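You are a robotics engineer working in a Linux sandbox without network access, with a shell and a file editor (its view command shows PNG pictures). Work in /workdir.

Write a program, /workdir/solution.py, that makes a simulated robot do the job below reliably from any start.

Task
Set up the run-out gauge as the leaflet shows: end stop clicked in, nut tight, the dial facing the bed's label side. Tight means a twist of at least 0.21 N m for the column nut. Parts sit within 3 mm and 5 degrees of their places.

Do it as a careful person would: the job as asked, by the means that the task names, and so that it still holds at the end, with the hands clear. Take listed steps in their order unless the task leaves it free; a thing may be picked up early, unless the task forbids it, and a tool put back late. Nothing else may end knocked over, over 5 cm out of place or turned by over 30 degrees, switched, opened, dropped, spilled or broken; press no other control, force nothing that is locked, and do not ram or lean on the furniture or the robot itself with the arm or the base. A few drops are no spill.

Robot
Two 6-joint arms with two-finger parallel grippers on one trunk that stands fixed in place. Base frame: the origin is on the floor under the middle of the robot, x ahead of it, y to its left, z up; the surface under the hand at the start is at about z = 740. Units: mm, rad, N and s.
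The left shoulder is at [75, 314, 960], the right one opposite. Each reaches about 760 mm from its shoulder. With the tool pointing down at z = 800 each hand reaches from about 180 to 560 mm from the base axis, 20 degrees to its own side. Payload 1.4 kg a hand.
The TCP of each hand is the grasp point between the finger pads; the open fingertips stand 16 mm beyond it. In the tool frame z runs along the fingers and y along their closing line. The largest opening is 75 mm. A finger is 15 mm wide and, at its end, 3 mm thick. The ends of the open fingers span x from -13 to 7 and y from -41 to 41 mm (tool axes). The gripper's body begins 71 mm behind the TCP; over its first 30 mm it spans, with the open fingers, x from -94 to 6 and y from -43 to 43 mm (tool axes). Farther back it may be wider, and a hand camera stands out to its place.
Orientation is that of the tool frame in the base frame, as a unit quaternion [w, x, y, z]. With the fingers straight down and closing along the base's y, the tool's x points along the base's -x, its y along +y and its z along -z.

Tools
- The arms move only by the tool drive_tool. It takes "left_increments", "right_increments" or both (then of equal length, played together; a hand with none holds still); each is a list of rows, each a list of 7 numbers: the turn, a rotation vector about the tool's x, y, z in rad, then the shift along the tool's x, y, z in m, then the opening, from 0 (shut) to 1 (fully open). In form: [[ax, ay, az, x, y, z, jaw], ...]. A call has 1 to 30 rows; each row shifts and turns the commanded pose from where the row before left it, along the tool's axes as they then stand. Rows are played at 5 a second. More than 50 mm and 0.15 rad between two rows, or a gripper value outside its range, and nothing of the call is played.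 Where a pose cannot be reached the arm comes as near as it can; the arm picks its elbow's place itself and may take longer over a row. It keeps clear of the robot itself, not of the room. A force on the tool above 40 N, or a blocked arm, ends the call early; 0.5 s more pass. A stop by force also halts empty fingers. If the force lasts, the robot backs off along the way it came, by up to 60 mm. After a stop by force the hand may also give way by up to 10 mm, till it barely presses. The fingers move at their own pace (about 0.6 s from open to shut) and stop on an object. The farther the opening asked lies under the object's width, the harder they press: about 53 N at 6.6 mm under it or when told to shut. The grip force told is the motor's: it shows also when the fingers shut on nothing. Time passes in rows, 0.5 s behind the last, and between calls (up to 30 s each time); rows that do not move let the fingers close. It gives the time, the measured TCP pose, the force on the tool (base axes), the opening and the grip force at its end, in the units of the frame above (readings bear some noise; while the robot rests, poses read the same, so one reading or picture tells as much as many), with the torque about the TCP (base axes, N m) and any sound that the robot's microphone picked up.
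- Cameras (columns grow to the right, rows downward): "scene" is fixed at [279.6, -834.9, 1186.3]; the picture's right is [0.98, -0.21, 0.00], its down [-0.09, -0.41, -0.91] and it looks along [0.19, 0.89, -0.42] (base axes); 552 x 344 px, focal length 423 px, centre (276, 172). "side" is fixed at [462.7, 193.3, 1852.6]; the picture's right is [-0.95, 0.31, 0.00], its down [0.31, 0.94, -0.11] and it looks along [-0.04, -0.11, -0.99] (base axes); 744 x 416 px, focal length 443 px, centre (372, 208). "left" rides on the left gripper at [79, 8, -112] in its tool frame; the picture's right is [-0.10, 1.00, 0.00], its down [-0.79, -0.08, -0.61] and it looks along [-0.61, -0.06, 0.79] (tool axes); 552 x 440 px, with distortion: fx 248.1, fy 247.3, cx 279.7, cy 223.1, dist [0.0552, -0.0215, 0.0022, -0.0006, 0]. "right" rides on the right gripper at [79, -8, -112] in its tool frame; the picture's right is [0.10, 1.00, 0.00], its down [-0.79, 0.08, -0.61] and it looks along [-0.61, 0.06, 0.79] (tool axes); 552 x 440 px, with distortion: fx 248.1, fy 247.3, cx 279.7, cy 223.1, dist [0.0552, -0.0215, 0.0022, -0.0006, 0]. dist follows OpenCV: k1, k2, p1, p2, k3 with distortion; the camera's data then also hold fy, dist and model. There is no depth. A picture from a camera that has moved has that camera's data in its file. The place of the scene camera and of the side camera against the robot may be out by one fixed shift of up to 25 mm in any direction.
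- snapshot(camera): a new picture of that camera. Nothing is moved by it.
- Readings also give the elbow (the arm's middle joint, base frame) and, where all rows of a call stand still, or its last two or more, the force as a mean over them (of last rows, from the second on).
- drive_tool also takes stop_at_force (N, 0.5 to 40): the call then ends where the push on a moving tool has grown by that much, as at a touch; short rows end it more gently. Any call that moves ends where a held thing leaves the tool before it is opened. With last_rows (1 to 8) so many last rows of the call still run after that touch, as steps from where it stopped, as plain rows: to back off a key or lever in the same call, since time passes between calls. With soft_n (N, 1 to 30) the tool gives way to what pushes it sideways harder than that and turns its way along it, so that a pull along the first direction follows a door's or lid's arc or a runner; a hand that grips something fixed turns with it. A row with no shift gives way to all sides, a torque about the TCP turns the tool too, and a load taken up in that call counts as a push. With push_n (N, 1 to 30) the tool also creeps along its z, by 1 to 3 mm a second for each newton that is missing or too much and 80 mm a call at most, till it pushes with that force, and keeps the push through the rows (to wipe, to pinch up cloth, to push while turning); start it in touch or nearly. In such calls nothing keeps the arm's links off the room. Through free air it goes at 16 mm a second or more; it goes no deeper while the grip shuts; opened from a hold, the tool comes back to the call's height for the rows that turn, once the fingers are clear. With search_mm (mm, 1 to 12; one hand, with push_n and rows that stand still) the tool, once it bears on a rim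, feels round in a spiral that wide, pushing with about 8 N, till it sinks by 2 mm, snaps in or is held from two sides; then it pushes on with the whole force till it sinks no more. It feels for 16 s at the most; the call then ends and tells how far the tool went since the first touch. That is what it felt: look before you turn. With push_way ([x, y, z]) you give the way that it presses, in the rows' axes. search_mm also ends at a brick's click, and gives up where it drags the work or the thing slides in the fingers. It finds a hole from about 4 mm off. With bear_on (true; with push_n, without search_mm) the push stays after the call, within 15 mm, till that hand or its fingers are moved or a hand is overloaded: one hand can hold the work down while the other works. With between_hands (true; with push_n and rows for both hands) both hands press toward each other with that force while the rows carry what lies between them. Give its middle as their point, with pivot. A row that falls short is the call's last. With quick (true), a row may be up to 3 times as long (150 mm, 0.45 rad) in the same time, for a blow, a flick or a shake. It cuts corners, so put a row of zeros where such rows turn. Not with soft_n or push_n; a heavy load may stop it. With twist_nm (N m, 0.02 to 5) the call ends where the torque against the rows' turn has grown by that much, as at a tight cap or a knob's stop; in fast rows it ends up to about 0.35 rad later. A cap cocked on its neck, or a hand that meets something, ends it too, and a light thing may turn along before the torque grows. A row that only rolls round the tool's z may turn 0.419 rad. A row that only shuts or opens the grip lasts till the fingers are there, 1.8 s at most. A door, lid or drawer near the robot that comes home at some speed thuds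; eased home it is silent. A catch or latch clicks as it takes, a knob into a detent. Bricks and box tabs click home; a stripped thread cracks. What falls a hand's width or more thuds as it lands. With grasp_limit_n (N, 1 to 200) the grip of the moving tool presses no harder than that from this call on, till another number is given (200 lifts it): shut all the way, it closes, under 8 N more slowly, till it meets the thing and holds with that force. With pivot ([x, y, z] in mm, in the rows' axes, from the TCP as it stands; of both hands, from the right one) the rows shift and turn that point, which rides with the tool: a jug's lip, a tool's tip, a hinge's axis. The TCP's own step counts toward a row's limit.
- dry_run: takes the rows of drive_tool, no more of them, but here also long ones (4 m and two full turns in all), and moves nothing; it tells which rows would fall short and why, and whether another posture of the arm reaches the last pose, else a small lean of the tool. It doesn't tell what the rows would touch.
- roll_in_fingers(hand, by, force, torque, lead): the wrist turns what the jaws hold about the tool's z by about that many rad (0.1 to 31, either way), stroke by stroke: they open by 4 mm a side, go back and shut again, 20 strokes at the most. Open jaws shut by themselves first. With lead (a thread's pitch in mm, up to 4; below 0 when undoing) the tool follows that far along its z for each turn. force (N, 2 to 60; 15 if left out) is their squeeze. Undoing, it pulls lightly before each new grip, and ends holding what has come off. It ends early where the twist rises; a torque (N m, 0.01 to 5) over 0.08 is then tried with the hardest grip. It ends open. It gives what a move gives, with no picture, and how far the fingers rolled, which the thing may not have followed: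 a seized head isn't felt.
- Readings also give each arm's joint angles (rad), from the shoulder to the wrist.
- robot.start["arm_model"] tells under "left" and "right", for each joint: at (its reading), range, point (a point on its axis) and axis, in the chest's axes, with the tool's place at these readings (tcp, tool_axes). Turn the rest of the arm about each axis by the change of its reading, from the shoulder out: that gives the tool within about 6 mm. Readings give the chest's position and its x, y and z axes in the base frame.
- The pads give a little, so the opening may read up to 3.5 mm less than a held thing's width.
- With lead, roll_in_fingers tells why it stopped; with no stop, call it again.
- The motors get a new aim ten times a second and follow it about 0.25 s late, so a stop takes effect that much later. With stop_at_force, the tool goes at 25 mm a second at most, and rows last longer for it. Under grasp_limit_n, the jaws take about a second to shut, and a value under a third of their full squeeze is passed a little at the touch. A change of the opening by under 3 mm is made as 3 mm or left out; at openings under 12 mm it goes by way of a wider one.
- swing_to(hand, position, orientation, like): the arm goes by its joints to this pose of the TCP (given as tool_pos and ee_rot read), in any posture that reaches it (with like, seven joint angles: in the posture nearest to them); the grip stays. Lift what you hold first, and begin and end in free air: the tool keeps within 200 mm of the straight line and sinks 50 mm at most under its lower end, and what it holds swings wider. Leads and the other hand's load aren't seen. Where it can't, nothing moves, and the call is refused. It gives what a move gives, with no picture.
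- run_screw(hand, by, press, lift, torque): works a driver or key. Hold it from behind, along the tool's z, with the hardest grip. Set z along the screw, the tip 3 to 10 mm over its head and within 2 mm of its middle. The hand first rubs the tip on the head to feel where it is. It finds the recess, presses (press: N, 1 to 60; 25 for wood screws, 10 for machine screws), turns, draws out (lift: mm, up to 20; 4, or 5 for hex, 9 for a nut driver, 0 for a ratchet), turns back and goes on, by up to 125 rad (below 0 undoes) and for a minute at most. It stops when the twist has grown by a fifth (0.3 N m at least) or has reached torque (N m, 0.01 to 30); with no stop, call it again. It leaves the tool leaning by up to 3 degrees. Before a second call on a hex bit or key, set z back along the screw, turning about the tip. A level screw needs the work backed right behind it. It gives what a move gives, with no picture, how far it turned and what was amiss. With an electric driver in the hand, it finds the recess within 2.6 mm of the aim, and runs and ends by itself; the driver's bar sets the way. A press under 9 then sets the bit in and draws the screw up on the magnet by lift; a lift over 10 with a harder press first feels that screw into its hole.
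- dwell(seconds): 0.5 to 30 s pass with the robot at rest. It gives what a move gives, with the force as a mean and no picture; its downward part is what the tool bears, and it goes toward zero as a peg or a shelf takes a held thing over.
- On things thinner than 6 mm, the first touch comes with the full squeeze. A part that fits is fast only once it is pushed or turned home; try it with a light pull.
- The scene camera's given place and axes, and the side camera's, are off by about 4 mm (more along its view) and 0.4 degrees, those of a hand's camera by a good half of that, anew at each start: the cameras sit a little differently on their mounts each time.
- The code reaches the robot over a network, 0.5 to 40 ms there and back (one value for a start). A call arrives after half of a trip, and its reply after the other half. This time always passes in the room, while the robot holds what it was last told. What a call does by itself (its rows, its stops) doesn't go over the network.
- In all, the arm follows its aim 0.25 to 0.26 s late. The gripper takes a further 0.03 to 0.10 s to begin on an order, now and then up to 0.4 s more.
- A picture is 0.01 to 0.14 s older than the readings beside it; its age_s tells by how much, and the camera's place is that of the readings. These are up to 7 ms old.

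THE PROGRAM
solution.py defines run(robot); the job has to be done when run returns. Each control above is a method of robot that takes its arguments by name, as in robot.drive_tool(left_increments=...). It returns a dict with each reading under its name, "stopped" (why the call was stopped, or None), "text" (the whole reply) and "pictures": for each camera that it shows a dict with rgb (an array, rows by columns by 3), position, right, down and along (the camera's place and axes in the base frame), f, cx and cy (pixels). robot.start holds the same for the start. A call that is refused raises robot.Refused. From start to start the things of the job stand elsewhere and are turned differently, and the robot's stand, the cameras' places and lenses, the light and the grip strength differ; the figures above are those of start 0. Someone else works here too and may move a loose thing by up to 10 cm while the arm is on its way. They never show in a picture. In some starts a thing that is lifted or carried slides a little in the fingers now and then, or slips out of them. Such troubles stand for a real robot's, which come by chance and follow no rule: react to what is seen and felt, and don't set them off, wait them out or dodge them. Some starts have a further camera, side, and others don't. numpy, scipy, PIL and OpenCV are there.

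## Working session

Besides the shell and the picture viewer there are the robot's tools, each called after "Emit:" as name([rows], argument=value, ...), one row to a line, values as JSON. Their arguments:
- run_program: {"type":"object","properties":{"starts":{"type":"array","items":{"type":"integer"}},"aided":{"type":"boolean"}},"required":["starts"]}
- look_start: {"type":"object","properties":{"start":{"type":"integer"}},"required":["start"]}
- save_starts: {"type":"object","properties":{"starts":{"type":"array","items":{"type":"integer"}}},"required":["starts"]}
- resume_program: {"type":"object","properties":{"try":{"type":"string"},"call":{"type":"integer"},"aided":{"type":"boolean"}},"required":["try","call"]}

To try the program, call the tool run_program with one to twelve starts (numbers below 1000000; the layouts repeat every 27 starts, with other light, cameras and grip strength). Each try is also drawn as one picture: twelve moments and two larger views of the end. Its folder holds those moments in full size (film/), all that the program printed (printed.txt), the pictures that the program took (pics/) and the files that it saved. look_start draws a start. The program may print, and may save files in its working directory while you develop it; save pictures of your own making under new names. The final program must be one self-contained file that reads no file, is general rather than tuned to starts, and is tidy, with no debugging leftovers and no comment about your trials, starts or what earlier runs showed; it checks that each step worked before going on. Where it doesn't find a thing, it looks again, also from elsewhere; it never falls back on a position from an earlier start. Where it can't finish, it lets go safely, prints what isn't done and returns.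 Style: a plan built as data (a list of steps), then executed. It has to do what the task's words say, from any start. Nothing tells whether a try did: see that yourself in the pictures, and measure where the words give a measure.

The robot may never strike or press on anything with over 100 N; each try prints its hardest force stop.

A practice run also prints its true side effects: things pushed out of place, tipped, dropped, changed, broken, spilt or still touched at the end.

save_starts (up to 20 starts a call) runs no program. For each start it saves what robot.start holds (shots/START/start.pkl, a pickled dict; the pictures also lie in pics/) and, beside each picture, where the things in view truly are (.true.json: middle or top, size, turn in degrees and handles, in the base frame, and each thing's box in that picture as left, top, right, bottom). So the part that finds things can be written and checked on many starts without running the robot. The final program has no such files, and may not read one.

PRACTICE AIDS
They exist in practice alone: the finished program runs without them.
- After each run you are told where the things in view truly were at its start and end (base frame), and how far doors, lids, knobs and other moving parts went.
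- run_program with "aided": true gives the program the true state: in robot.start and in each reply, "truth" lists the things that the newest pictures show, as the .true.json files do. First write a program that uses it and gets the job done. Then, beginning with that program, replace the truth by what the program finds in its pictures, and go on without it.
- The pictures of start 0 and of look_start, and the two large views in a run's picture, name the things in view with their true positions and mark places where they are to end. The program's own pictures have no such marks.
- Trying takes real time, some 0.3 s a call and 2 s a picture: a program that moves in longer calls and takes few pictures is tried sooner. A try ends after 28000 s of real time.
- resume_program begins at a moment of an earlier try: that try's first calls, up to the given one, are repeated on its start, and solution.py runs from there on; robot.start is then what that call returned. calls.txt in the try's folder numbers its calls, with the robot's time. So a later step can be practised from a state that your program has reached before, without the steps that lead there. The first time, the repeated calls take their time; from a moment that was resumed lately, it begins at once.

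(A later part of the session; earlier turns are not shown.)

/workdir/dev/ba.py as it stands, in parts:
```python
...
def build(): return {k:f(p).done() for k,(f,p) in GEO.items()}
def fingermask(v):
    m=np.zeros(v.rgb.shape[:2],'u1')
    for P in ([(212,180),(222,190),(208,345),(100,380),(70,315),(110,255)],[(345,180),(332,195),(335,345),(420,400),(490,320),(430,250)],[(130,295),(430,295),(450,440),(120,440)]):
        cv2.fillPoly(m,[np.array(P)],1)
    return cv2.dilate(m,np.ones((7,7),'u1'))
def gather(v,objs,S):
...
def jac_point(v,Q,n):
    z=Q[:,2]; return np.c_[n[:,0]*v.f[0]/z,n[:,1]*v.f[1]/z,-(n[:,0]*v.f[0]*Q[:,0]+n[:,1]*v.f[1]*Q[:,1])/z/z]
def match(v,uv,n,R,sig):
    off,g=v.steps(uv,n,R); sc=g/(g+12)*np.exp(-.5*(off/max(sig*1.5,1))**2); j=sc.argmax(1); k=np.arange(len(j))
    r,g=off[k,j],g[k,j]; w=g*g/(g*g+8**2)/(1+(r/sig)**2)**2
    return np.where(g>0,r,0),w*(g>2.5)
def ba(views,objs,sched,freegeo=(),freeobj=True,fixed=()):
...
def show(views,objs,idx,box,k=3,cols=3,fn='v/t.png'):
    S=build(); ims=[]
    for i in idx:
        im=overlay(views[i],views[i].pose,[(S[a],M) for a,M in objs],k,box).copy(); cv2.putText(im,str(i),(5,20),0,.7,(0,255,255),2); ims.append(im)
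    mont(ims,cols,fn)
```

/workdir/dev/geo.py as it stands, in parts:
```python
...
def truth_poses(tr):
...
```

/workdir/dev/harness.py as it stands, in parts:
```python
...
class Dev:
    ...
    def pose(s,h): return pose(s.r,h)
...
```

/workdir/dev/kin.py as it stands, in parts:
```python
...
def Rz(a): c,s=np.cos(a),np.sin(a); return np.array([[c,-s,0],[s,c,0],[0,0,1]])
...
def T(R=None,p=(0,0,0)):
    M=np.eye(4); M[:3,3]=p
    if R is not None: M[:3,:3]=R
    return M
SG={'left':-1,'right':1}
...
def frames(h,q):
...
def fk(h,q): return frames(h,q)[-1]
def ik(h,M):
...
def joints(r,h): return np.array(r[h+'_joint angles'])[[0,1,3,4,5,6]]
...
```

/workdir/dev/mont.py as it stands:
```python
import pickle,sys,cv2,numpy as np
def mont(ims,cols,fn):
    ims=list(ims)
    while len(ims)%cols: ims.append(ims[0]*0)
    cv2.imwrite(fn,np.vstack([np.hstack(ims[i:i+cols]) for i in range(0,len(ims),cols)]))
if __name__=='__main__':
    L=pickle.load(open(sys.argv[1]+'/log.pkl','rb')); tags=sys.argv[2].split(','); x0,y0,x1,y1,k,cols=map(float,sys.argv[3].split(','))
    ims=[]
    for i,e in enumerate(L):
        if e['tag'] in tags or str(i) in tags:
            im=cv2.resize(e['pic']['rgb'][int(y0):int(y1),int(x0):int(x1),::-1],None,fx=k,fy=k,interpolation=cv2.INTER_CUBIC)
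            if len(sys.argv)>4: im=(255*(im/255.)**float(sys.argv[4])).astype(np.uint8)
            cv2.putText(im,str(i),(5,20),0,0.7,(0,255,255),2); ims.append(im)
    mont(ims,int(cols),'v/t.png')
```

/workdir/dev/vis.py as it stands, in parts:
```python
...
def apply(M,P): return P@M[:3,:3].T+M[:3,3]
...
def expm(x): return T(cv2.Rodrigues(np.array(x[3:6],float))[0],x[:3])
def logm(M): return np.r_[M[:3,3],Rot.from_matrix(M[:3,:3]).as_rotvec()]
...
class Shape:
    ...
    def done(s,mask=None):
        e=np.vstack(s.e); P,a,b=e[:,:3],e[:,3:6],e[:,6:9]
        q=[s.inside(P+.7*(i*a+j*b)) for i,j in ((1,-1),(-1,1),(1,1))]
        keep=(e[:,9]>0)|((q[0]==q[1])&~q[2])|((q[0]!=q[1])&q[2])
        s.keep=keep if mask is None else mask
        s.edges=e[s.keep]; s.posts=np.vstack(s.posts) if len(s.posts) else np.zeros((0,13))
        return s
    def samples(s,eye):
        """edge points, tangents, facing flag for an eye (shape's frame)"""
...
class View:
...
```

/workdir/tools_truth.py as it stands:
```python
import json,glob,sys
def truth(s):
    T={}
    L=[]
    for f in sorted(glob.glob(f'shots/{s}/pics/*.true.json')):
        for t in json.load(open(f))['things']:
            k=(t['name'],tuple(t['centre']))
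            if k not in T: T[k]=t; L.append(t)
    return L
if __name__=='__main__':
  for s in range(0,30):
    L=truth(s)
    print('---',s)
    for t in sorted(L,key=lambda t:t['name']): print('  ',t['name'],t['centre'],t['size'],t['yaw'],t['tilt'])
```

View /workdir/v/t.png

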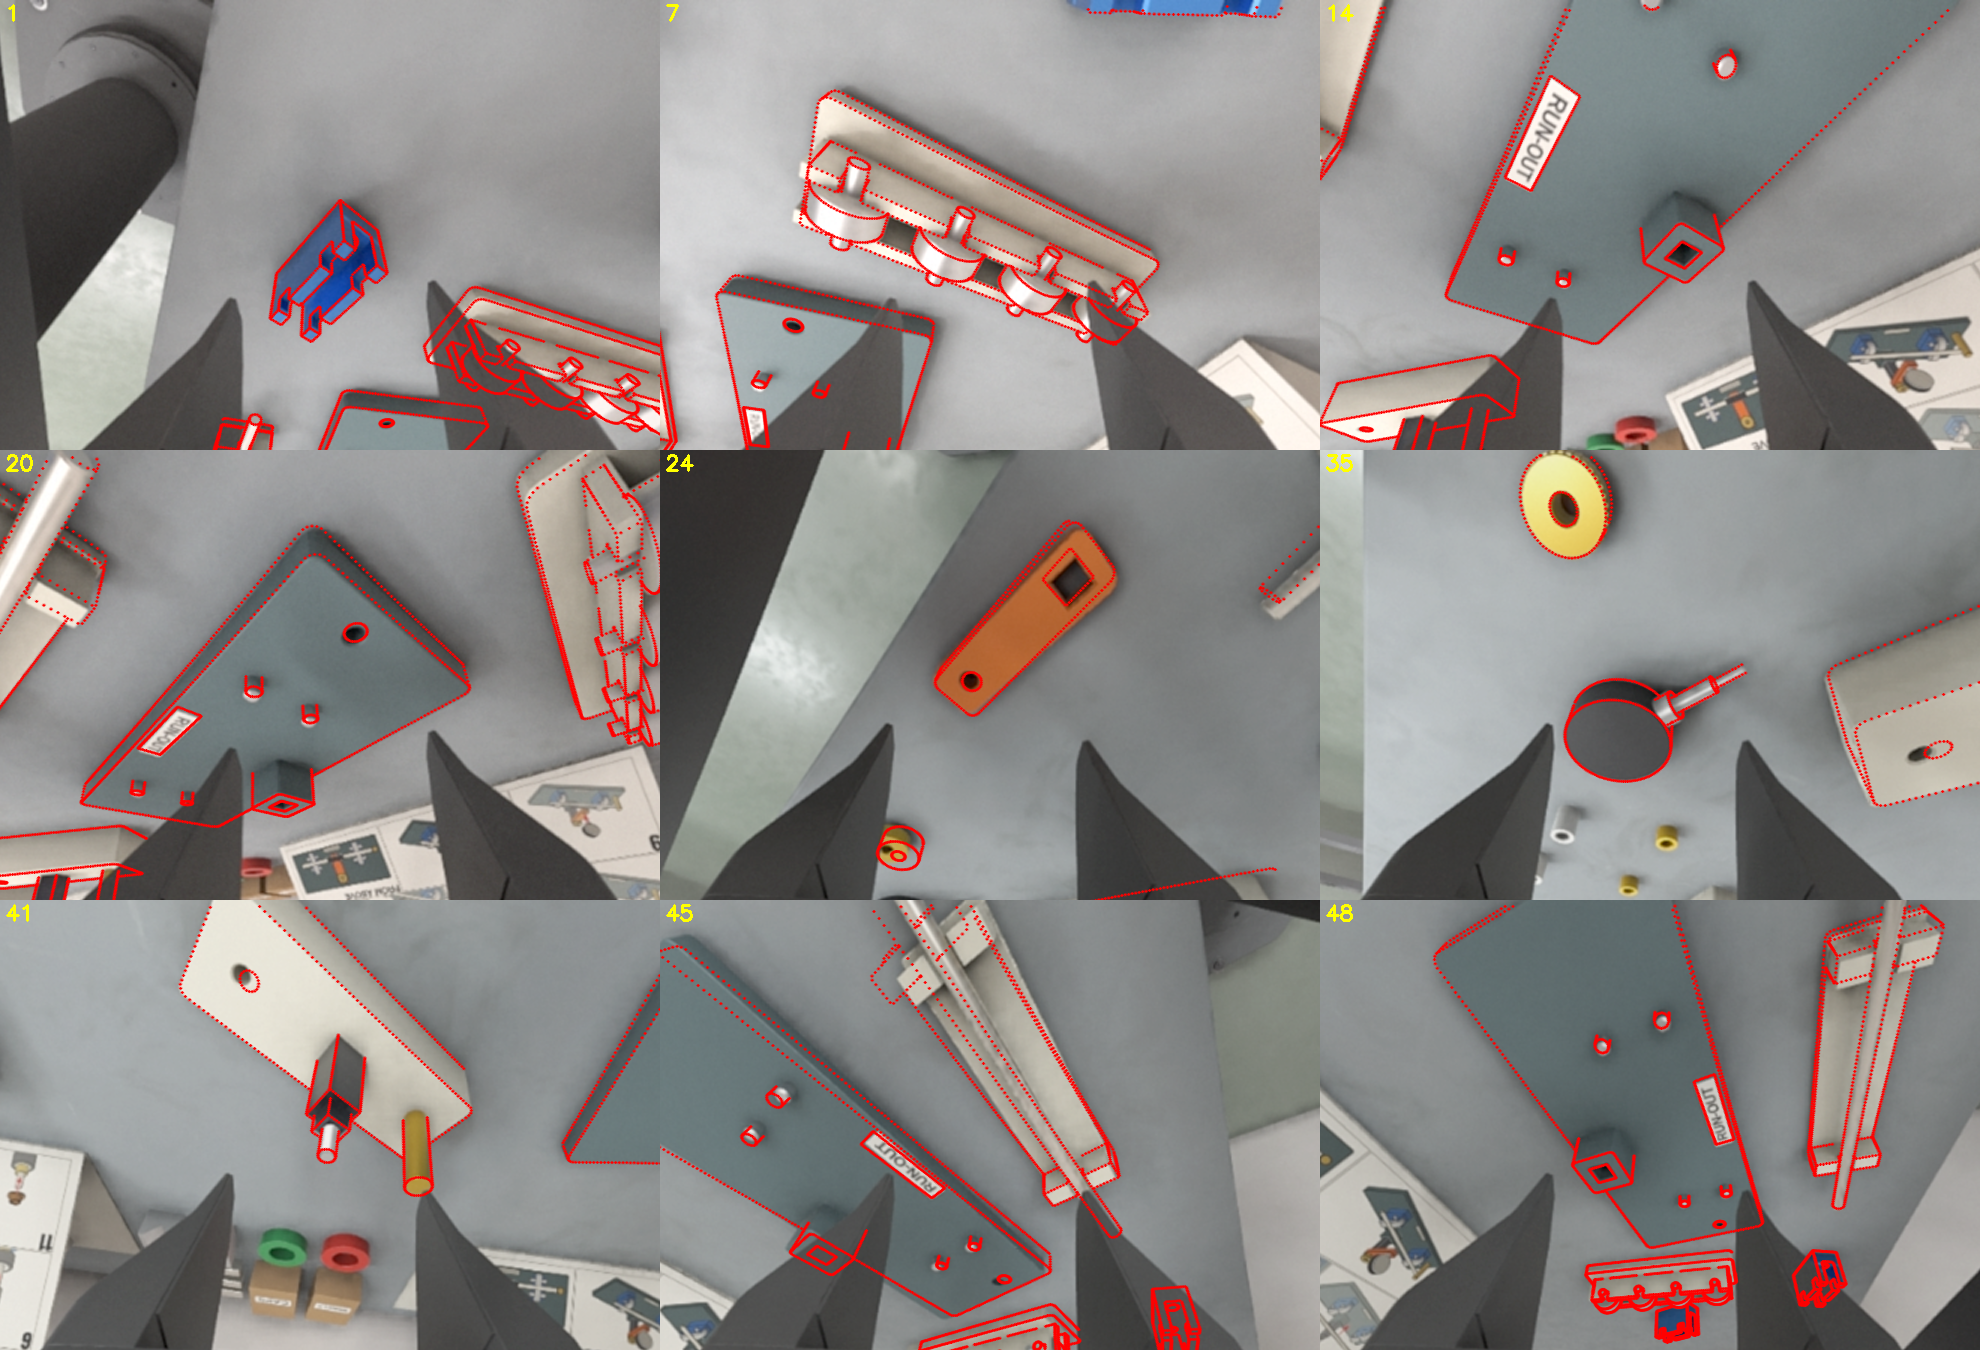

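```bash
cd /workdir; cat > dev/ba2.py <<'E'
exec(open('dev/ba.py').read())
from scipy.optimize import least_squares
L=[e for e in pickle.load(open('runs/007_start19/log.pkl','rb')) if e['tag']!='jaw']
views=[View(e['pic']) for e in L]
poses,objs=pickle.load(open(sys.argv[1],'rb'))[:2]
for i,(e,v,C) in enumerate(zip(L,views,poses)):
    h=e['cam']; P=pose(e['r'],h); X=inv(P)@v.told; Pt=C@inv(X); q=joints(e['r'],h); qt=ik(h,Pt)
    print('%2d %5s %7s'%(i,h,e['tag']),'q',q,'tool err',logm(inv(P)@Pt)*[1,1,1,1/D,1/D,1/D],'dq',(qt-ik(h,P))/D if qt is not None else None)
E
python3 dev/ba2.py dev/ba1.pkl
```

```text
 0  left   stand q [ 0.59  0.11  2.39  0.64  1.57 -1.24] tool err [10.35  2.18  1.08  0.71  3.4  -0.72] dq [-0.49  1.99 -1.13  0.92  2.99  0.28]
 1  left   stand q [ 0.26  0.01  2.46  0.56  1.45 -0.81] tool err [ 5.69  3.03  1.86 -0.75  3.36 -0.5 ] dq [ 0.62  2.01 -0.98  0.73  2.98  0.94]
 2  left   stand q [0.26 0.38 2.01 0.75 1.56 0.  ] tool err [ 0.45  4.02  2.   -2.8   1.65 -0.56] dq [ 0.62  1.64 -1.48  1.53  2.77  1.21]
 3  left   stand q [ 0.26 -0.38  2.68  0.44  1.57  0.  ] tool err [ 3.7   4.82  4.04 -2.76  1.77 -0.8 ] dq [ 0.81  2.29 -0.37 -0.08  3.03  1.59]
 4  left   stand q [ 0.28 -0.01  2.48  0.54  1.7   0.79] tool err [-1.31  3.58  0.92 -3.35 -0.09 -0.13] dq [ 0.83  1.9  -1.76  2.34  2.5   1.31]
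 5  left   stand q [-0.05  0.1   2.39  0.65  1.58  1.25] tool err [-1.07  1.82  3.11  0.61 -0.96 -0.04] dq [ 0.11 -0.63  1.42 -1.67  0.72  0.15]
 6  left rollers q [ 0.35  0.67  1.48  0.98  1.57 -1.38] tool err [ 5.97  0.31  0.73  1.23  3.45 -1.03] dq [ 0.4   2.   -2.5   2.41  3.13  1.48]
 7  left rollers q [ 0.18  0.64  1.56  0.82  1.45 -0.78] tool err [ 3.36 -0.18  2.72 -0.44  3.52 -0.72] dq [ 0.81  1.95 -2.24  2.45  2.85  1.32]
 8  left rollers q [ 0.18  1.14  0.65  1.34  1.56 -0.01] tool err [ 2.56  0.81  2.73 -2.51  1.61 -0.39] dq [ 0.69  2.45 -3.87  3.05  2.5   1.1 ]
 9  left rollers q [0.17 0.19 2.33 0.01 1.58 0.01] tool err [ 4.48  2.15  5.96 -2.03  2.43 -0.75] dq [ 0.55  2.31 -1.97  2.14  2.29  1.28]
10  left rollers q [0.17 0.61 1.58 0.82 1.7  0.77] tool err [ 1.38  0.63  3.63 -3.06 -1.01 -0.54] dq [ 1.12  1.36 -1.39  1.67  3.    1.89]
11  left rollers q [-0.    0.68  1.48  0.98  1.58  1.39] tool err [ 1.1   0.25  4.21 -1.55 -1.98 -0.28] dq [ 1.    1.17 -1.31  1.34  2.21  1.32]
12  left     bed q [ 0.59  0.75  1.25  0.97  1.26 -1.1 ] tool err [10.32  0.28  0.82  0.27  4.22 -1.19] dq [ 0.24  1.72 -2.26  2.73  3.67  0.83]
13  left     bed q [ 0.63  0.67  1.45  0.74  1.37 -0.55] tool err [ 8.93  4.59  3.36 -1.2   3.5  -1.37] dq [-0.01  1.89 -2.05  2.58  2.83  0.95]
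14  left     bed q [0.68 0.66 1.4  0.73 1.58 0.  ] tool err [ 6.22  6.39  3.74 -2.96  1.89 -0.79] dq [ 0.19  1.09 -0.75  1.58  3.    1.02]
15  left     bed q [0.67 0.93 0.9  1.14 1.65 0.5 ] tool err [ 1.85  6.16  4.7  -3.36  0.6  -0.63] dq [ 0.26  1.91 -2.41  2.7   2.69  1.12]
16  left     bed q [0.64 0.94 0.89 1.23 1.71 1.01] tool err [ 0.39  3.19  4.61 -2.94 -1.61 -0.02] dq [ 0.76  1.71 -2.19  2.29  2.97  1.07]
17  left     bed q [0.84 0.42 1.94 0.21 2.   0.56] tool err [ 3.81  7.93  6.54 -3.34 -0.3  -0.08] dq [ 0.13  1.45 -0.37  0.71  3.04  0.97]
18  left     bed q [0.68 0.91 0.96 1.26 1.75 1.56] tool err [-3.25  0.49  3.51 -1.53 -2.34  0.19] dq [ 0.38  2.16 -3.39  2.87  2.34  0.5 ]
19  left    pins q [0.49 0.88 1.15 1.13 1.58 0.46] tool err [ 2.01  5.45  1.6  -2.19 -1.19 -0.03] dq [ 0.4  -1.18  2.33 -1.24  2.49  0.42]
20  left    pins q [0.56 0.26 2.2  0.15 1.57 0.01] tool err [ 5.4   5.29  5.02 -2.99  2.19 -0.97] dq [ 0.44  1.88 -1.36  1.73  3.17  1.42]
21  left    pins q [0.55 0.6  1.6  0.84 1.71 1.  ] tool err [-1.66  4.36  4.41 -2.56 -1.84 -0.22] dq [ 0.58  0.85 -0.51  0.98  2.97  1.02]
22  left  socket q [0.61 0.69 1.52 0.42 1.58 0.01] tool err [ 6.59  6.38  3.46 -3.23  1.68 -0.75] dq [ 0.29  1.   -0.71  1.44  3.34  1.06]
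23  left  socket q [0.71 0.85 1.2  0.84 2.04 1.07] tool err [-0.58  4.58  3.87 -2.21 -2.05  0.34] dq [ 0.48  0.86 -0.52  1.02  2.97  0.71]
24 right     arm q [0.12 0.05 2.52 0.57 1.57 1.21] tool err [-2.07 -3.66 -1.98  3.28  0.08 -2.47] dq [ 0.22  2.16 -2.82  3.74  1.15 -2.21]
25 right     arm q [ 0.46 -0.04  2.61  0.45  1.68  0.77] tool err [-10.14  -3.1  -11.24  -1.28  -3.23  -0.61] dq [-1.03 -4.95  0.54  1.02  1.13 -2.04]
26 right     arm q [0.47 0.33 2.19 0.61 1.58 0.  ] tool err [ 1.02  0.45 -2.22  0.49  0.9  -4.07] dq [ 0.98  0.24 -0.79  1.45  0.52 -3.08]
27 right     arm q [ 0.48 -0.03  2.6   0.46  1.45 -0.78] tool err [ 5.2   3.72 -7.97  3.8   4.87 -3.01] dq [ 5.13 -2.19  0.55  2.21  6.67  2.04]
28 right     arm q [ 0.65 -0.01  2.57  0.5   1.5  -0.98] tool err [ 3.9   2.14 -2.84  1.05  3.93 -3.19] dq [ 2.92 -0.17  0.17  1.2   4.03 -0.31]
29 right     nut q [-0.67  0.08  2.47  0.58  1.56  1.23] tool err [ 6.59 -1.46 -2.47  7.61  3.59 -0.79] dq [ 0.85  6.64 -7.17  8.89 -0.9  -0.09]
30 right     nut q [-0.35  0.03  2.55  0.45  1.69  0.77] tool err [ 3.09 -0.08  3.19  1.69 -1.22 -4.18] dq [ 2.66  1.16 -0.11 -0.38  2.35 -1.47]
31 right     nut q [-0.33  0.37  2.13  0.63  1.58  0.  ] tool err [-0.4   2.14 -5.28  0.72  2.87 -5.05] dq [ 1.52  1.75 -3.46  4.58  0.78 -3.49]
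32 right     nut q [-0.33  0.02  2.54  0.47  1.45 -0.77] tool err [-0.76  3.13 -1.46 -0.58  1.08 -4.88] dq [ 1.66 -0.23 -0.2   1.41  0.54 -3.35]
33 right     nut q [ 0.01  0.09  2.48  0.56  1.57 -1.22] tool err [ 2.64 -3.34 -6.7  -1.19 -2.62 -3.44] dq [-2.82 -1.3  -1.16  2.92 -2.87 -6.27]
34 right    dial q [-0.7   0.37  2.13  0.64  1.57  1.31] tool err [-1.63 -7.78  4.14  2.46  9.04 -2.36] dq [-4.6   4.87 -3.51  4.18 -7.6  -7.33]
35 right    dial q [-0.46  0.3   2.19  0.52  1.69  0.78] tool err [ 7.5  -0.78 -1.94  2.37  0.06 -4.77] dq [ 2.36  0.66 -1.11  2.46  1.93 -2.18]
36 right    dial q [-0.45  0.65  1.68  0.81  1.58  0.  ] tool err [-2.31  3.38  1.61 -0.37  5.95 -4.98] dq [ 0.92  6.07 -8.79  8.69 -0.23 -4.01]
37 right    dial q [-0.46  0.03  2.65 -0.06  1.55 -0.01] tool err [ 5.09  4.28 -1.4   0.54  2.61 -4.8 ] dq [ 2.45  0.61 -1.37  3.35  1.8  -2.64]
38 right    dial q [-0.44  0.28  2.21  0.51  1.46 -0.76] tool err [-2.86  5.81 -1.67 -0.57  2.57 -4.7 ] dq [ 2.44  0.61 -1.27  2.68  1.7  -2.48]
39 right    dial q [-0.2   0.38  2.13  0.63  1.56 -1.32] tool err [-3.47 -0.31 -3.4  -1.87 -0.1  -4.84] dq [ 0.47  0.39 -1.61  3.01 -0.51 -4.4 ]
40 right     col q [0.27 0.14 2.   0.73 2.03 1.02] tool err [ 1.83 -2.82 -0.62  1.65 -2.25 -4.15] dq [ 1.79  0.54 -0.1   0.66  3.24 -2.11]
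41 right     col q [-0.03  0.32  1.76  0.7   1.58  0.01] tool err [ 0.33  3.32 -0.6   1.81  2.39 -5.35] dq [ 1.95  1.93 -3.01  3.5   2.51 -3.43]
42 right     col q [-0.05 -0.6   2.79  0.09  1.56 -0.01] tool err [ 1.36  3.3   0.79  1.39  3.39 -4.21] dq [ 3.68  2.99 -2.88  3.33  4.17 -1.63]
43 right     col q [-0.34  0.13  2.02  0.72  1.11 -1.03] tool err [-2.07  4.66  2.69 -1.37  1.73 -4.19] dq [ 1.68  0.41 -0.6   1.67  1.27 -3.38]
44 right     bar q [0.92 0.34 1.91 0.77 1.7  0.82] tool err [ 0.37 -0.65 -0.92  2.25 -0.52 -2.08] dq [ 1.09  1.08 -1.75  2.12  2.05 -0.78]
45 right     bar q [0.87 0.47 1.72 0.78 1.58 0.01] tool err [ 3.64 -3.54  5.2   4.12  0.51 -2.43] dq [ 1.52  0.44  0.89 -0.77  4.38 -0.91]
46 right     bar q [ 0.83  0.37  1.88  0.78  1.44 -0.82] tool err [ 2.7  -0.14  0.03  1.07  3.86 -3.68] dq [ 1.71  0.86 -0.79  1.55  3.75 -2.15]
47 right     bed q [ 0.49  0.65  1.23  1.14  1.23 -1.21] tool err [ 3.89 -3.26 -0.22 -1.87  2.72 -4.73] dq [ 0.34  2.5  -4.09  4.25  2.04 -5.24]
48 right     bed q [ 0.56  0.46  1.55  0.86  1.36 -0.6 ] tool err [ 3.57 -5.77  1.86 -0.3   3.17 -4.48] dq [ 0.23  2.39 -3.2   3.53  1.73 -4.77]
49 right     bed q [0.67 0.49 1.49 0.81 1.57 0.  ] tool err [ 2.23 -2.77  2.66  2.75  3.18 -3.16] dq [ 1.05  2.83 -3.93  4.25  3.14 -2.07]
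50 right     bed q [0.67 0.84 0.92 1.22 1.66 0.52] tool err [-3.06 -5.91 -1.94  2.77  1.73 -2.11] dq [-0.06  4.72 -9.08  7.2   1.6  -1.88]
51 right     bed q [0.67 0.87 0.87 1.32 1.72 1.04] tool err [ 1.74 -3.14 -0.79  3.06 -1.79 -2.11] dq [ 1.19  2.04 -3.86  3.78  3.19 -0.6 ]
52 right     bed q [0.95 0.17 2.05 0.41 2.05 0.68] tool err [-10.14  -9.67  -8.82   0.64  -2.03  -2.82] dq [-0.27 -2.51  0.59  0.4   1.6  -3.75]
53 right     bed q [0.73 0.9  0.8  1.44 1.75 1.61] tool err [-2.2  -2.9  -0.86  0.66 -3.02 -3.91] dq [ 0.85  1.45 -3.03  2.49  3.   -2.89]
```

```bash
cd /workdir; cat >> dev/ba.py <<'E'
# ---- arm error model: q_true = q + off + gain*tau + eps
def twists(h,q):
    F=frames(h,q); s=SG[h]
    ax=np.array([F[0][:3,2]*s,F[1][:3,1],F[2][:3,1],F[3][:3,1],-s*F[4][:3,0],-s*F[5][:3,2]]); pt=np.array([f[:3,3] for f in F[:6]])
    return F,ax,pt
def gravity(h,q):
    F,ax,pt=twists(h,q)
    ms=[(1,1.3,apply(F[1],np.array([0,0,132.]))),(2,1.0,apply(F[2],np.array([125,0,55.]))),(3,.45,apply(F[3],np.array([0,0,-55.]))),(4,.4,apply(F[4],np.array([0,0,-35.]))),(5,.7,apply(F[6],np.array([-40,0,-90.])))]
    return np.array([sum(m*9.81*np.cross(c-pt[j],[0,0,-1.])@ax[j] for k,m,c in ms if k>=j) for j in range(6)])/1000
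NP=18
def cam_model(v,th):
    dq=th[:6]+th[6:12]*v.tau+v.eps
    return fk(v.h,v.q+dq)@inv(fk(v.h,v.q))@v.told@expm(th[12:18])
def cam_jac(v,th):
    dq=th[:6]+th[6:12]*v.tau+v.eps; F,ax,pt=twists(v.h,v.q+dq); R=v.pose[:3,:3]
    Jq=np.c_[np.cross(ax,v.pose[:3,3]-pt)@R,ax@R].T
    return np.c_[Jq,Jq*v.tau,np.eye(6)],Jq
def mkviews(L,run=0):
    V=[]
    for e in L:
        v=View(e['pic']); v.h=e['cam']; v.q=joints(e['r'],v.h); v.tau=gravity(v.h,v.q); v.eps=np.zeros(6); v.mask=fingermask(v); v.key=(run,v.h); v.e=e; V.append(v)
    return V
PRI=np.r_[[2.5*D]*6,np.array([.01,.3,.3,.8,.8,.8])*D,[2.]*3,[.25*D]*3]
def ba_arm(views,objs,TH,sched,freegeo=(),fixed=(),seps=.2,objw=1):
    obj0=[M.copy() for k,M in objs]; keys=list(TH)
    for R,sig in sched:
        S=build(); names=[(k,a) for k in freegeo for a in GEO[k][1] if (k,a) not in fixed]; SP={}
        for k,a in names:
            for e in (.01,-.01):
                p=dict(GEO[k][1]); p[a]+=e
                try:
                    s=GEO[k][0](p).done(S[k].keep)
                    if len(s.posts)==len(S[k].posts): SP[k,a]=(s,e); break
                except IndexError: pass
        nv,no=len(views)*6,len(objs)*3; na=nv+no+len(names); n_=na+NP*len(keys); H=np.zeros((n_,n_)); b=np.zeros(n_)
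        for c,v in enumerate(views):
            v.st=[1e-9,0,0]; v.pose=cam_model(v,TH[v.key]); Ja,Je=cam_jac(v,TH[v.key]); a0=na+NP*keys.index(v.key)
            for o,i,P,Q,uv,n,L in gather(v,objs,S):
                k,M=objs[o]; r,w=match(v,uv,n,R,sig); w=w*np.minimum(1,L*S[k].step*248/Q[:,2]/2)
                Jq=jac_point(v,Q,n); Jo=Jq@(inv(v.pose)@M)[:3,:3]; Jc=np.c_[-Jq,-np.cross(Q,Jq)]
                cols=list(range(6*c,6*c+6))+list(range(a0,a0+NP))+list(range(nv+3*o,nv+3*o+3)); J=[Jc@Je,Jc@Ja,Jo[:,:2],np.cross(P,Jo)[:,2:]]
                eye=apply(inv(M),v.pose[:3,3])
                for m,key in enumerate(names):
                    if key[0]==k and key in SP:
                        s,e=SP[key]; J.append((((s.samples(eye)[0][i]-P)/e)*Jo).sum(1)[:,None]); cols.append(nv+no+m)
                J=np.hstack(J); H[np.ix_(cols,cols)]+=J.T@(J*w[:,None])/sig**2/2; b[cols]+=J.T@(w*r)/sig**2/2
                v.st=[v.st[0]+w.sum(),v.st[1]+(w*r*r).sum(),v.st[2]+len(w)]
            sl=np.arange(6*c,6*c+6); pw=1/(seps*D)**2; H[sl,sl]+=pw; b[sl]-=pw*v.eps
        for o,(k,M) in enumerate(objs):
            sl=np.arange(nv+3*o,nv+3*o+3); pw=1/np.array([.4,.4,.006])**2*(.01 if k=='dial' else 1)*objw; H[sl,sl]+=pw; b[sl]-=pw*logm(inv(obj0[o])@M)[[0,1,5]]
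        for m,k in enumerate(keys):
            sl=np.arange(na+NP*m,na+NP*m+NP); H[sl,sl]+=1/PRI**2; b[sl]-=TH[k]/PRI**2
        sl=np.arange(nv+no,na); H[sl,sl]+=.3
        x=np.linalg.solve(H,b)
        for m,k in enumerate(keys): TH[k]=TH[k]+x[na+NP*m:na+NP*m+NP]
        for c,v in enumerate(views): v.eps=v.eps+x[6*c:6*c+6]; v.pose=cam_model(v,TH[v.key])
        for o in range(len(objs)): d=x[nv+3*o:nv+3*o+3]; objs[o][1]=objs[o][1]@expm([d[0],d[1],0,0,0,d[2]])
        for m,(k,a) in enumerate(names): GEO[k][1][a]+=float(np.clip(x[nv+no+m],-1.5,1.5))
        t=np.sum([v.st for v in views],0); print(R,sig,'rms %.3f inl %.3f'%(np.sqrt(t[1]/t[0]),t[0]/t[2]),flush=True)
    return np.sqrt(np.diag(np.linalg.inv(H)))[na:].reshape(-1,NP)
def pth(TH,sd=None):
    u=np.r_[[1/D]*12,1,1,1,[1/D]*3]
    for m,k in enumerate(TH):
        print(k,TH[k]*u)
        if sd is not None: print('   sd',sd[m]*u)
def pgeo():
    for k,(f,p) in GEO.items(): print(k,' '.join('%s=%.1f'%x for x in p.items()))
E
cat > dev/ba3.py <<'E'
exec(open('dev/ba.py').read())
sys.path.insert(0,'.')
from tools_truth import truth
L=[e for e in pickle.load(open('runs/007_start19/log.pkl','rb')) if e['tag']!='jaw']
objs=truth_poses(truth(19))
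for o in objs:
    if o[0]=='dial': o[1]=o[1]@T(Rz(np.pi),(0,22,0))
objs=pickle.load(open('dev/ba1.pkl','rb'))[1]
views=mkviews(L)
TH={(0,'left'):np.r_[np.array([.5,1.8,-1.8,2.2,2.9,1.1])*D,np.zeros(12)],(0,'right'):np.r_[np.array([1.5,1.2,-2,2.8,2.2,-2.3])*D,np.zeros(12)]}
ba_arm(views,objs,TH,[(10,5),(8,4),(8,3),(6,3),(6,2)],seps=.1,objw=10)
FIX=[('bed','L')]
ba_arm(views,objs,TH,[(6,3),(6,2),(6,2),(5,2),(5,1.5),(5,1.5)],freegeo=list(GEO),fixed=FIX,seps=.15)
sd=ba_arm(views,objs,TH,[(4,1),(4,1),(4,1),(3,.7),(3,.7)],freegeo=list(GEO),fixed=FIX,seps=.2)
pth(TH,sd); pgeo()
print('eps sd',np.std([v.eps/D for v in views],0))
print([(i,round(v.st[0]/max(v.st[2],1),2)) for i,v in enumerate(views)])
pickle.dump(([v.pose for v in views],objs,TH,[v.eps for v in views]),open('dev/ba3.pkl','wb'))
json.dump({k:p for k,(f,p) in GEO.items()},open('dev/geo.json','w'))
show(views,objs,[1,7,14,20,24,35,41,45,48],(60,0,500,300),1.5)
E
time python3 dev/ba3.py
```

```text
10 5 rms 2.559 inl 0.327
8 4 rms 1.855 inl 0.348
8 3 rms 1.366 inl 0.342
6 3 rms 1.291 inl 0.359
6 2 rms 0.934 inl 0.317
6 3 rms 1.221 inl 0.379
6 2 rms 0.785 inl 0.371
6 2 rms 0.736 inl 0.389
5 2 rms 0.713 inl 0.400
5 1.5 rms 0.564 inl 0.377
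5 1.5 rms 0.552 inl 0.380
4 1 rms 0.417 inl 0.335
4 1 rms 0.398 inl 0.347
4 1 rms 0.387 inl 0.355
3 0.7 rms 0.306 inl 0.311
3 0.7 rms 0.300 inl 0.316
(0, 'left') [ 0.43  1.81 -2.03  1.84  3.04  1.21  0.   -0.07  0.17 -0.07  0.56  0.   -0.9  -2.37  1.17 -0.08 -0.04 -0.01]
   sd [0.05 0.21 0.54 0.13 0.06 0.25 0.01 0.02 0.11 0.16 0.47 0.8  0.56 0.42 0.44 0.07 0.16 0.19]
(0, 'right') [ 1.44  1.36 -1.12  2.35  2.18 -3.4   0.   -0.02 -0.13  0.56 -0.13  0.    1.39 -0.36  1.07 -0.01 -0.05 -0.14]
   sd [0.06 0.22 0.34 0.17 0.07 0.25 0.01 0.02 0.08 0.2  0.46 0.8  0.56 0.52 0.5  0.07 0.16 0.19]
bed L=290.0 W=124.1 t=16.4 r=5.1 sw=34.0 sh=44.0 sr=3.1 sy=36.0 hw=14.1 pd=7.9 ph=26.3 px=75.1 cy=-22.0 py=19.0 ed=10.0 ex=-128.6 ey=-22.3 lw=56.5 lh=13.3 ly=-51.8
stand w=26.8 l=57.0 b=14.7 t=6.1 nz=30.5 h=40.4 n0=12.1 n1=20.9 hd=8.1 hy=19.1
rack w=60.4 l=184.5 b=10.6 r=4.6 wl=176.2 nw=9.2 wo=13.4 wi=7.3 z=34.0 h=40.2 d=7.7 D=32.3 ww=14.2 al=39.7
holder l=169.4 w=56.4 h=40.2 r=4.8 hd=4.6 hx=60.4 cw=18.8 c1=89.1 tw=12.0 c2=100.8 sd=6.3 c3=120.2 ed=14.7 e1=98.6 ex=-62.4
arm w=25.8 l=85.9 h=11.5 r=5.5 sq=12.0 sy=29.0 hd=7.7 hy=-29.0
nut d=27.9 h=10.7 hd=8.6
dial D=55.6 h=15.7 z=7.7 d1=15.9 z1=34.7 d2=7.8 z2=55.2 d3=3.4 z3=71.9
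rest l=155.5 w=44.1 b=3.2 r=1.0 t=12.0 pw=42.3 x=68.6 nw=9.4 h=24.3 z=22.7 d=9.0 L=239.3
eps sd [0.24 0.16 0.17 0.19 0.21 0.22]
[(0, np.float64(0.48)), (1, np.float64(0.41)), (2, np.float64(0.42)), (3, np.float64(0.32)), (4, np.float64(0.41)), (5, np.float64(0.17)), (6, np.float64(0.49)), (7, np.float64(0.5)), (8, np.float64(0.61)), (9, np.float64(0.43)), (10, np.float64(0.4)), (11, np.float64(0.13)), (12, np.float64(0.44)), (13, np.float64(0.42)), (14, np.float64(0.42)), (15, np.float64(0.48)), (16, np.float64(0.46)), (17, np.float64(0.4)), (18, np.float64(0.38)), (19, np.float64(0.55)), (20, np.float64(0.38)), (21, np.float64(0.45)), (22, np.float64(0.41)), (23, np.float64(0.46)), (24, np.float64(0.46)), (25, np.float64(0.32)), (26, np.float64(0.21)), (27, np.float64(0.2)), (28, np.float64(0.11)), (29, np.float64(0.11)), (30, np.float64(0.26)), (31, np.float64(0.43)), (32, np.float64(0.36)), (33, np.float64(0.34)), (34, np.float64(0.08)), (35, np.float64(0.39)), (36, np.float64(0.55)), (37, np.float64(0.17)), (38, np.float64(0.48)), (39, np.float64(0.48)), (40, np.float64(0.37)), (41, np.float64(0.48)), (42, np.float64(0.23)), (43, np.float64(0.39)), (44, np.float64(0.13)), (45, np.float64(0.05)), (46, np.float64(0.22)), (47, np.float64(0.2)), (48, np.float64(0.13)), (49, np.float64(0.11)), (50, np.float64(0.08)), (51, np.float64(0.09)), (52, np.float64(0.09)), (53, np.float64(0.05))]
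real	0m39.212s
user	1m0.018s
sys	0m0.344s
```

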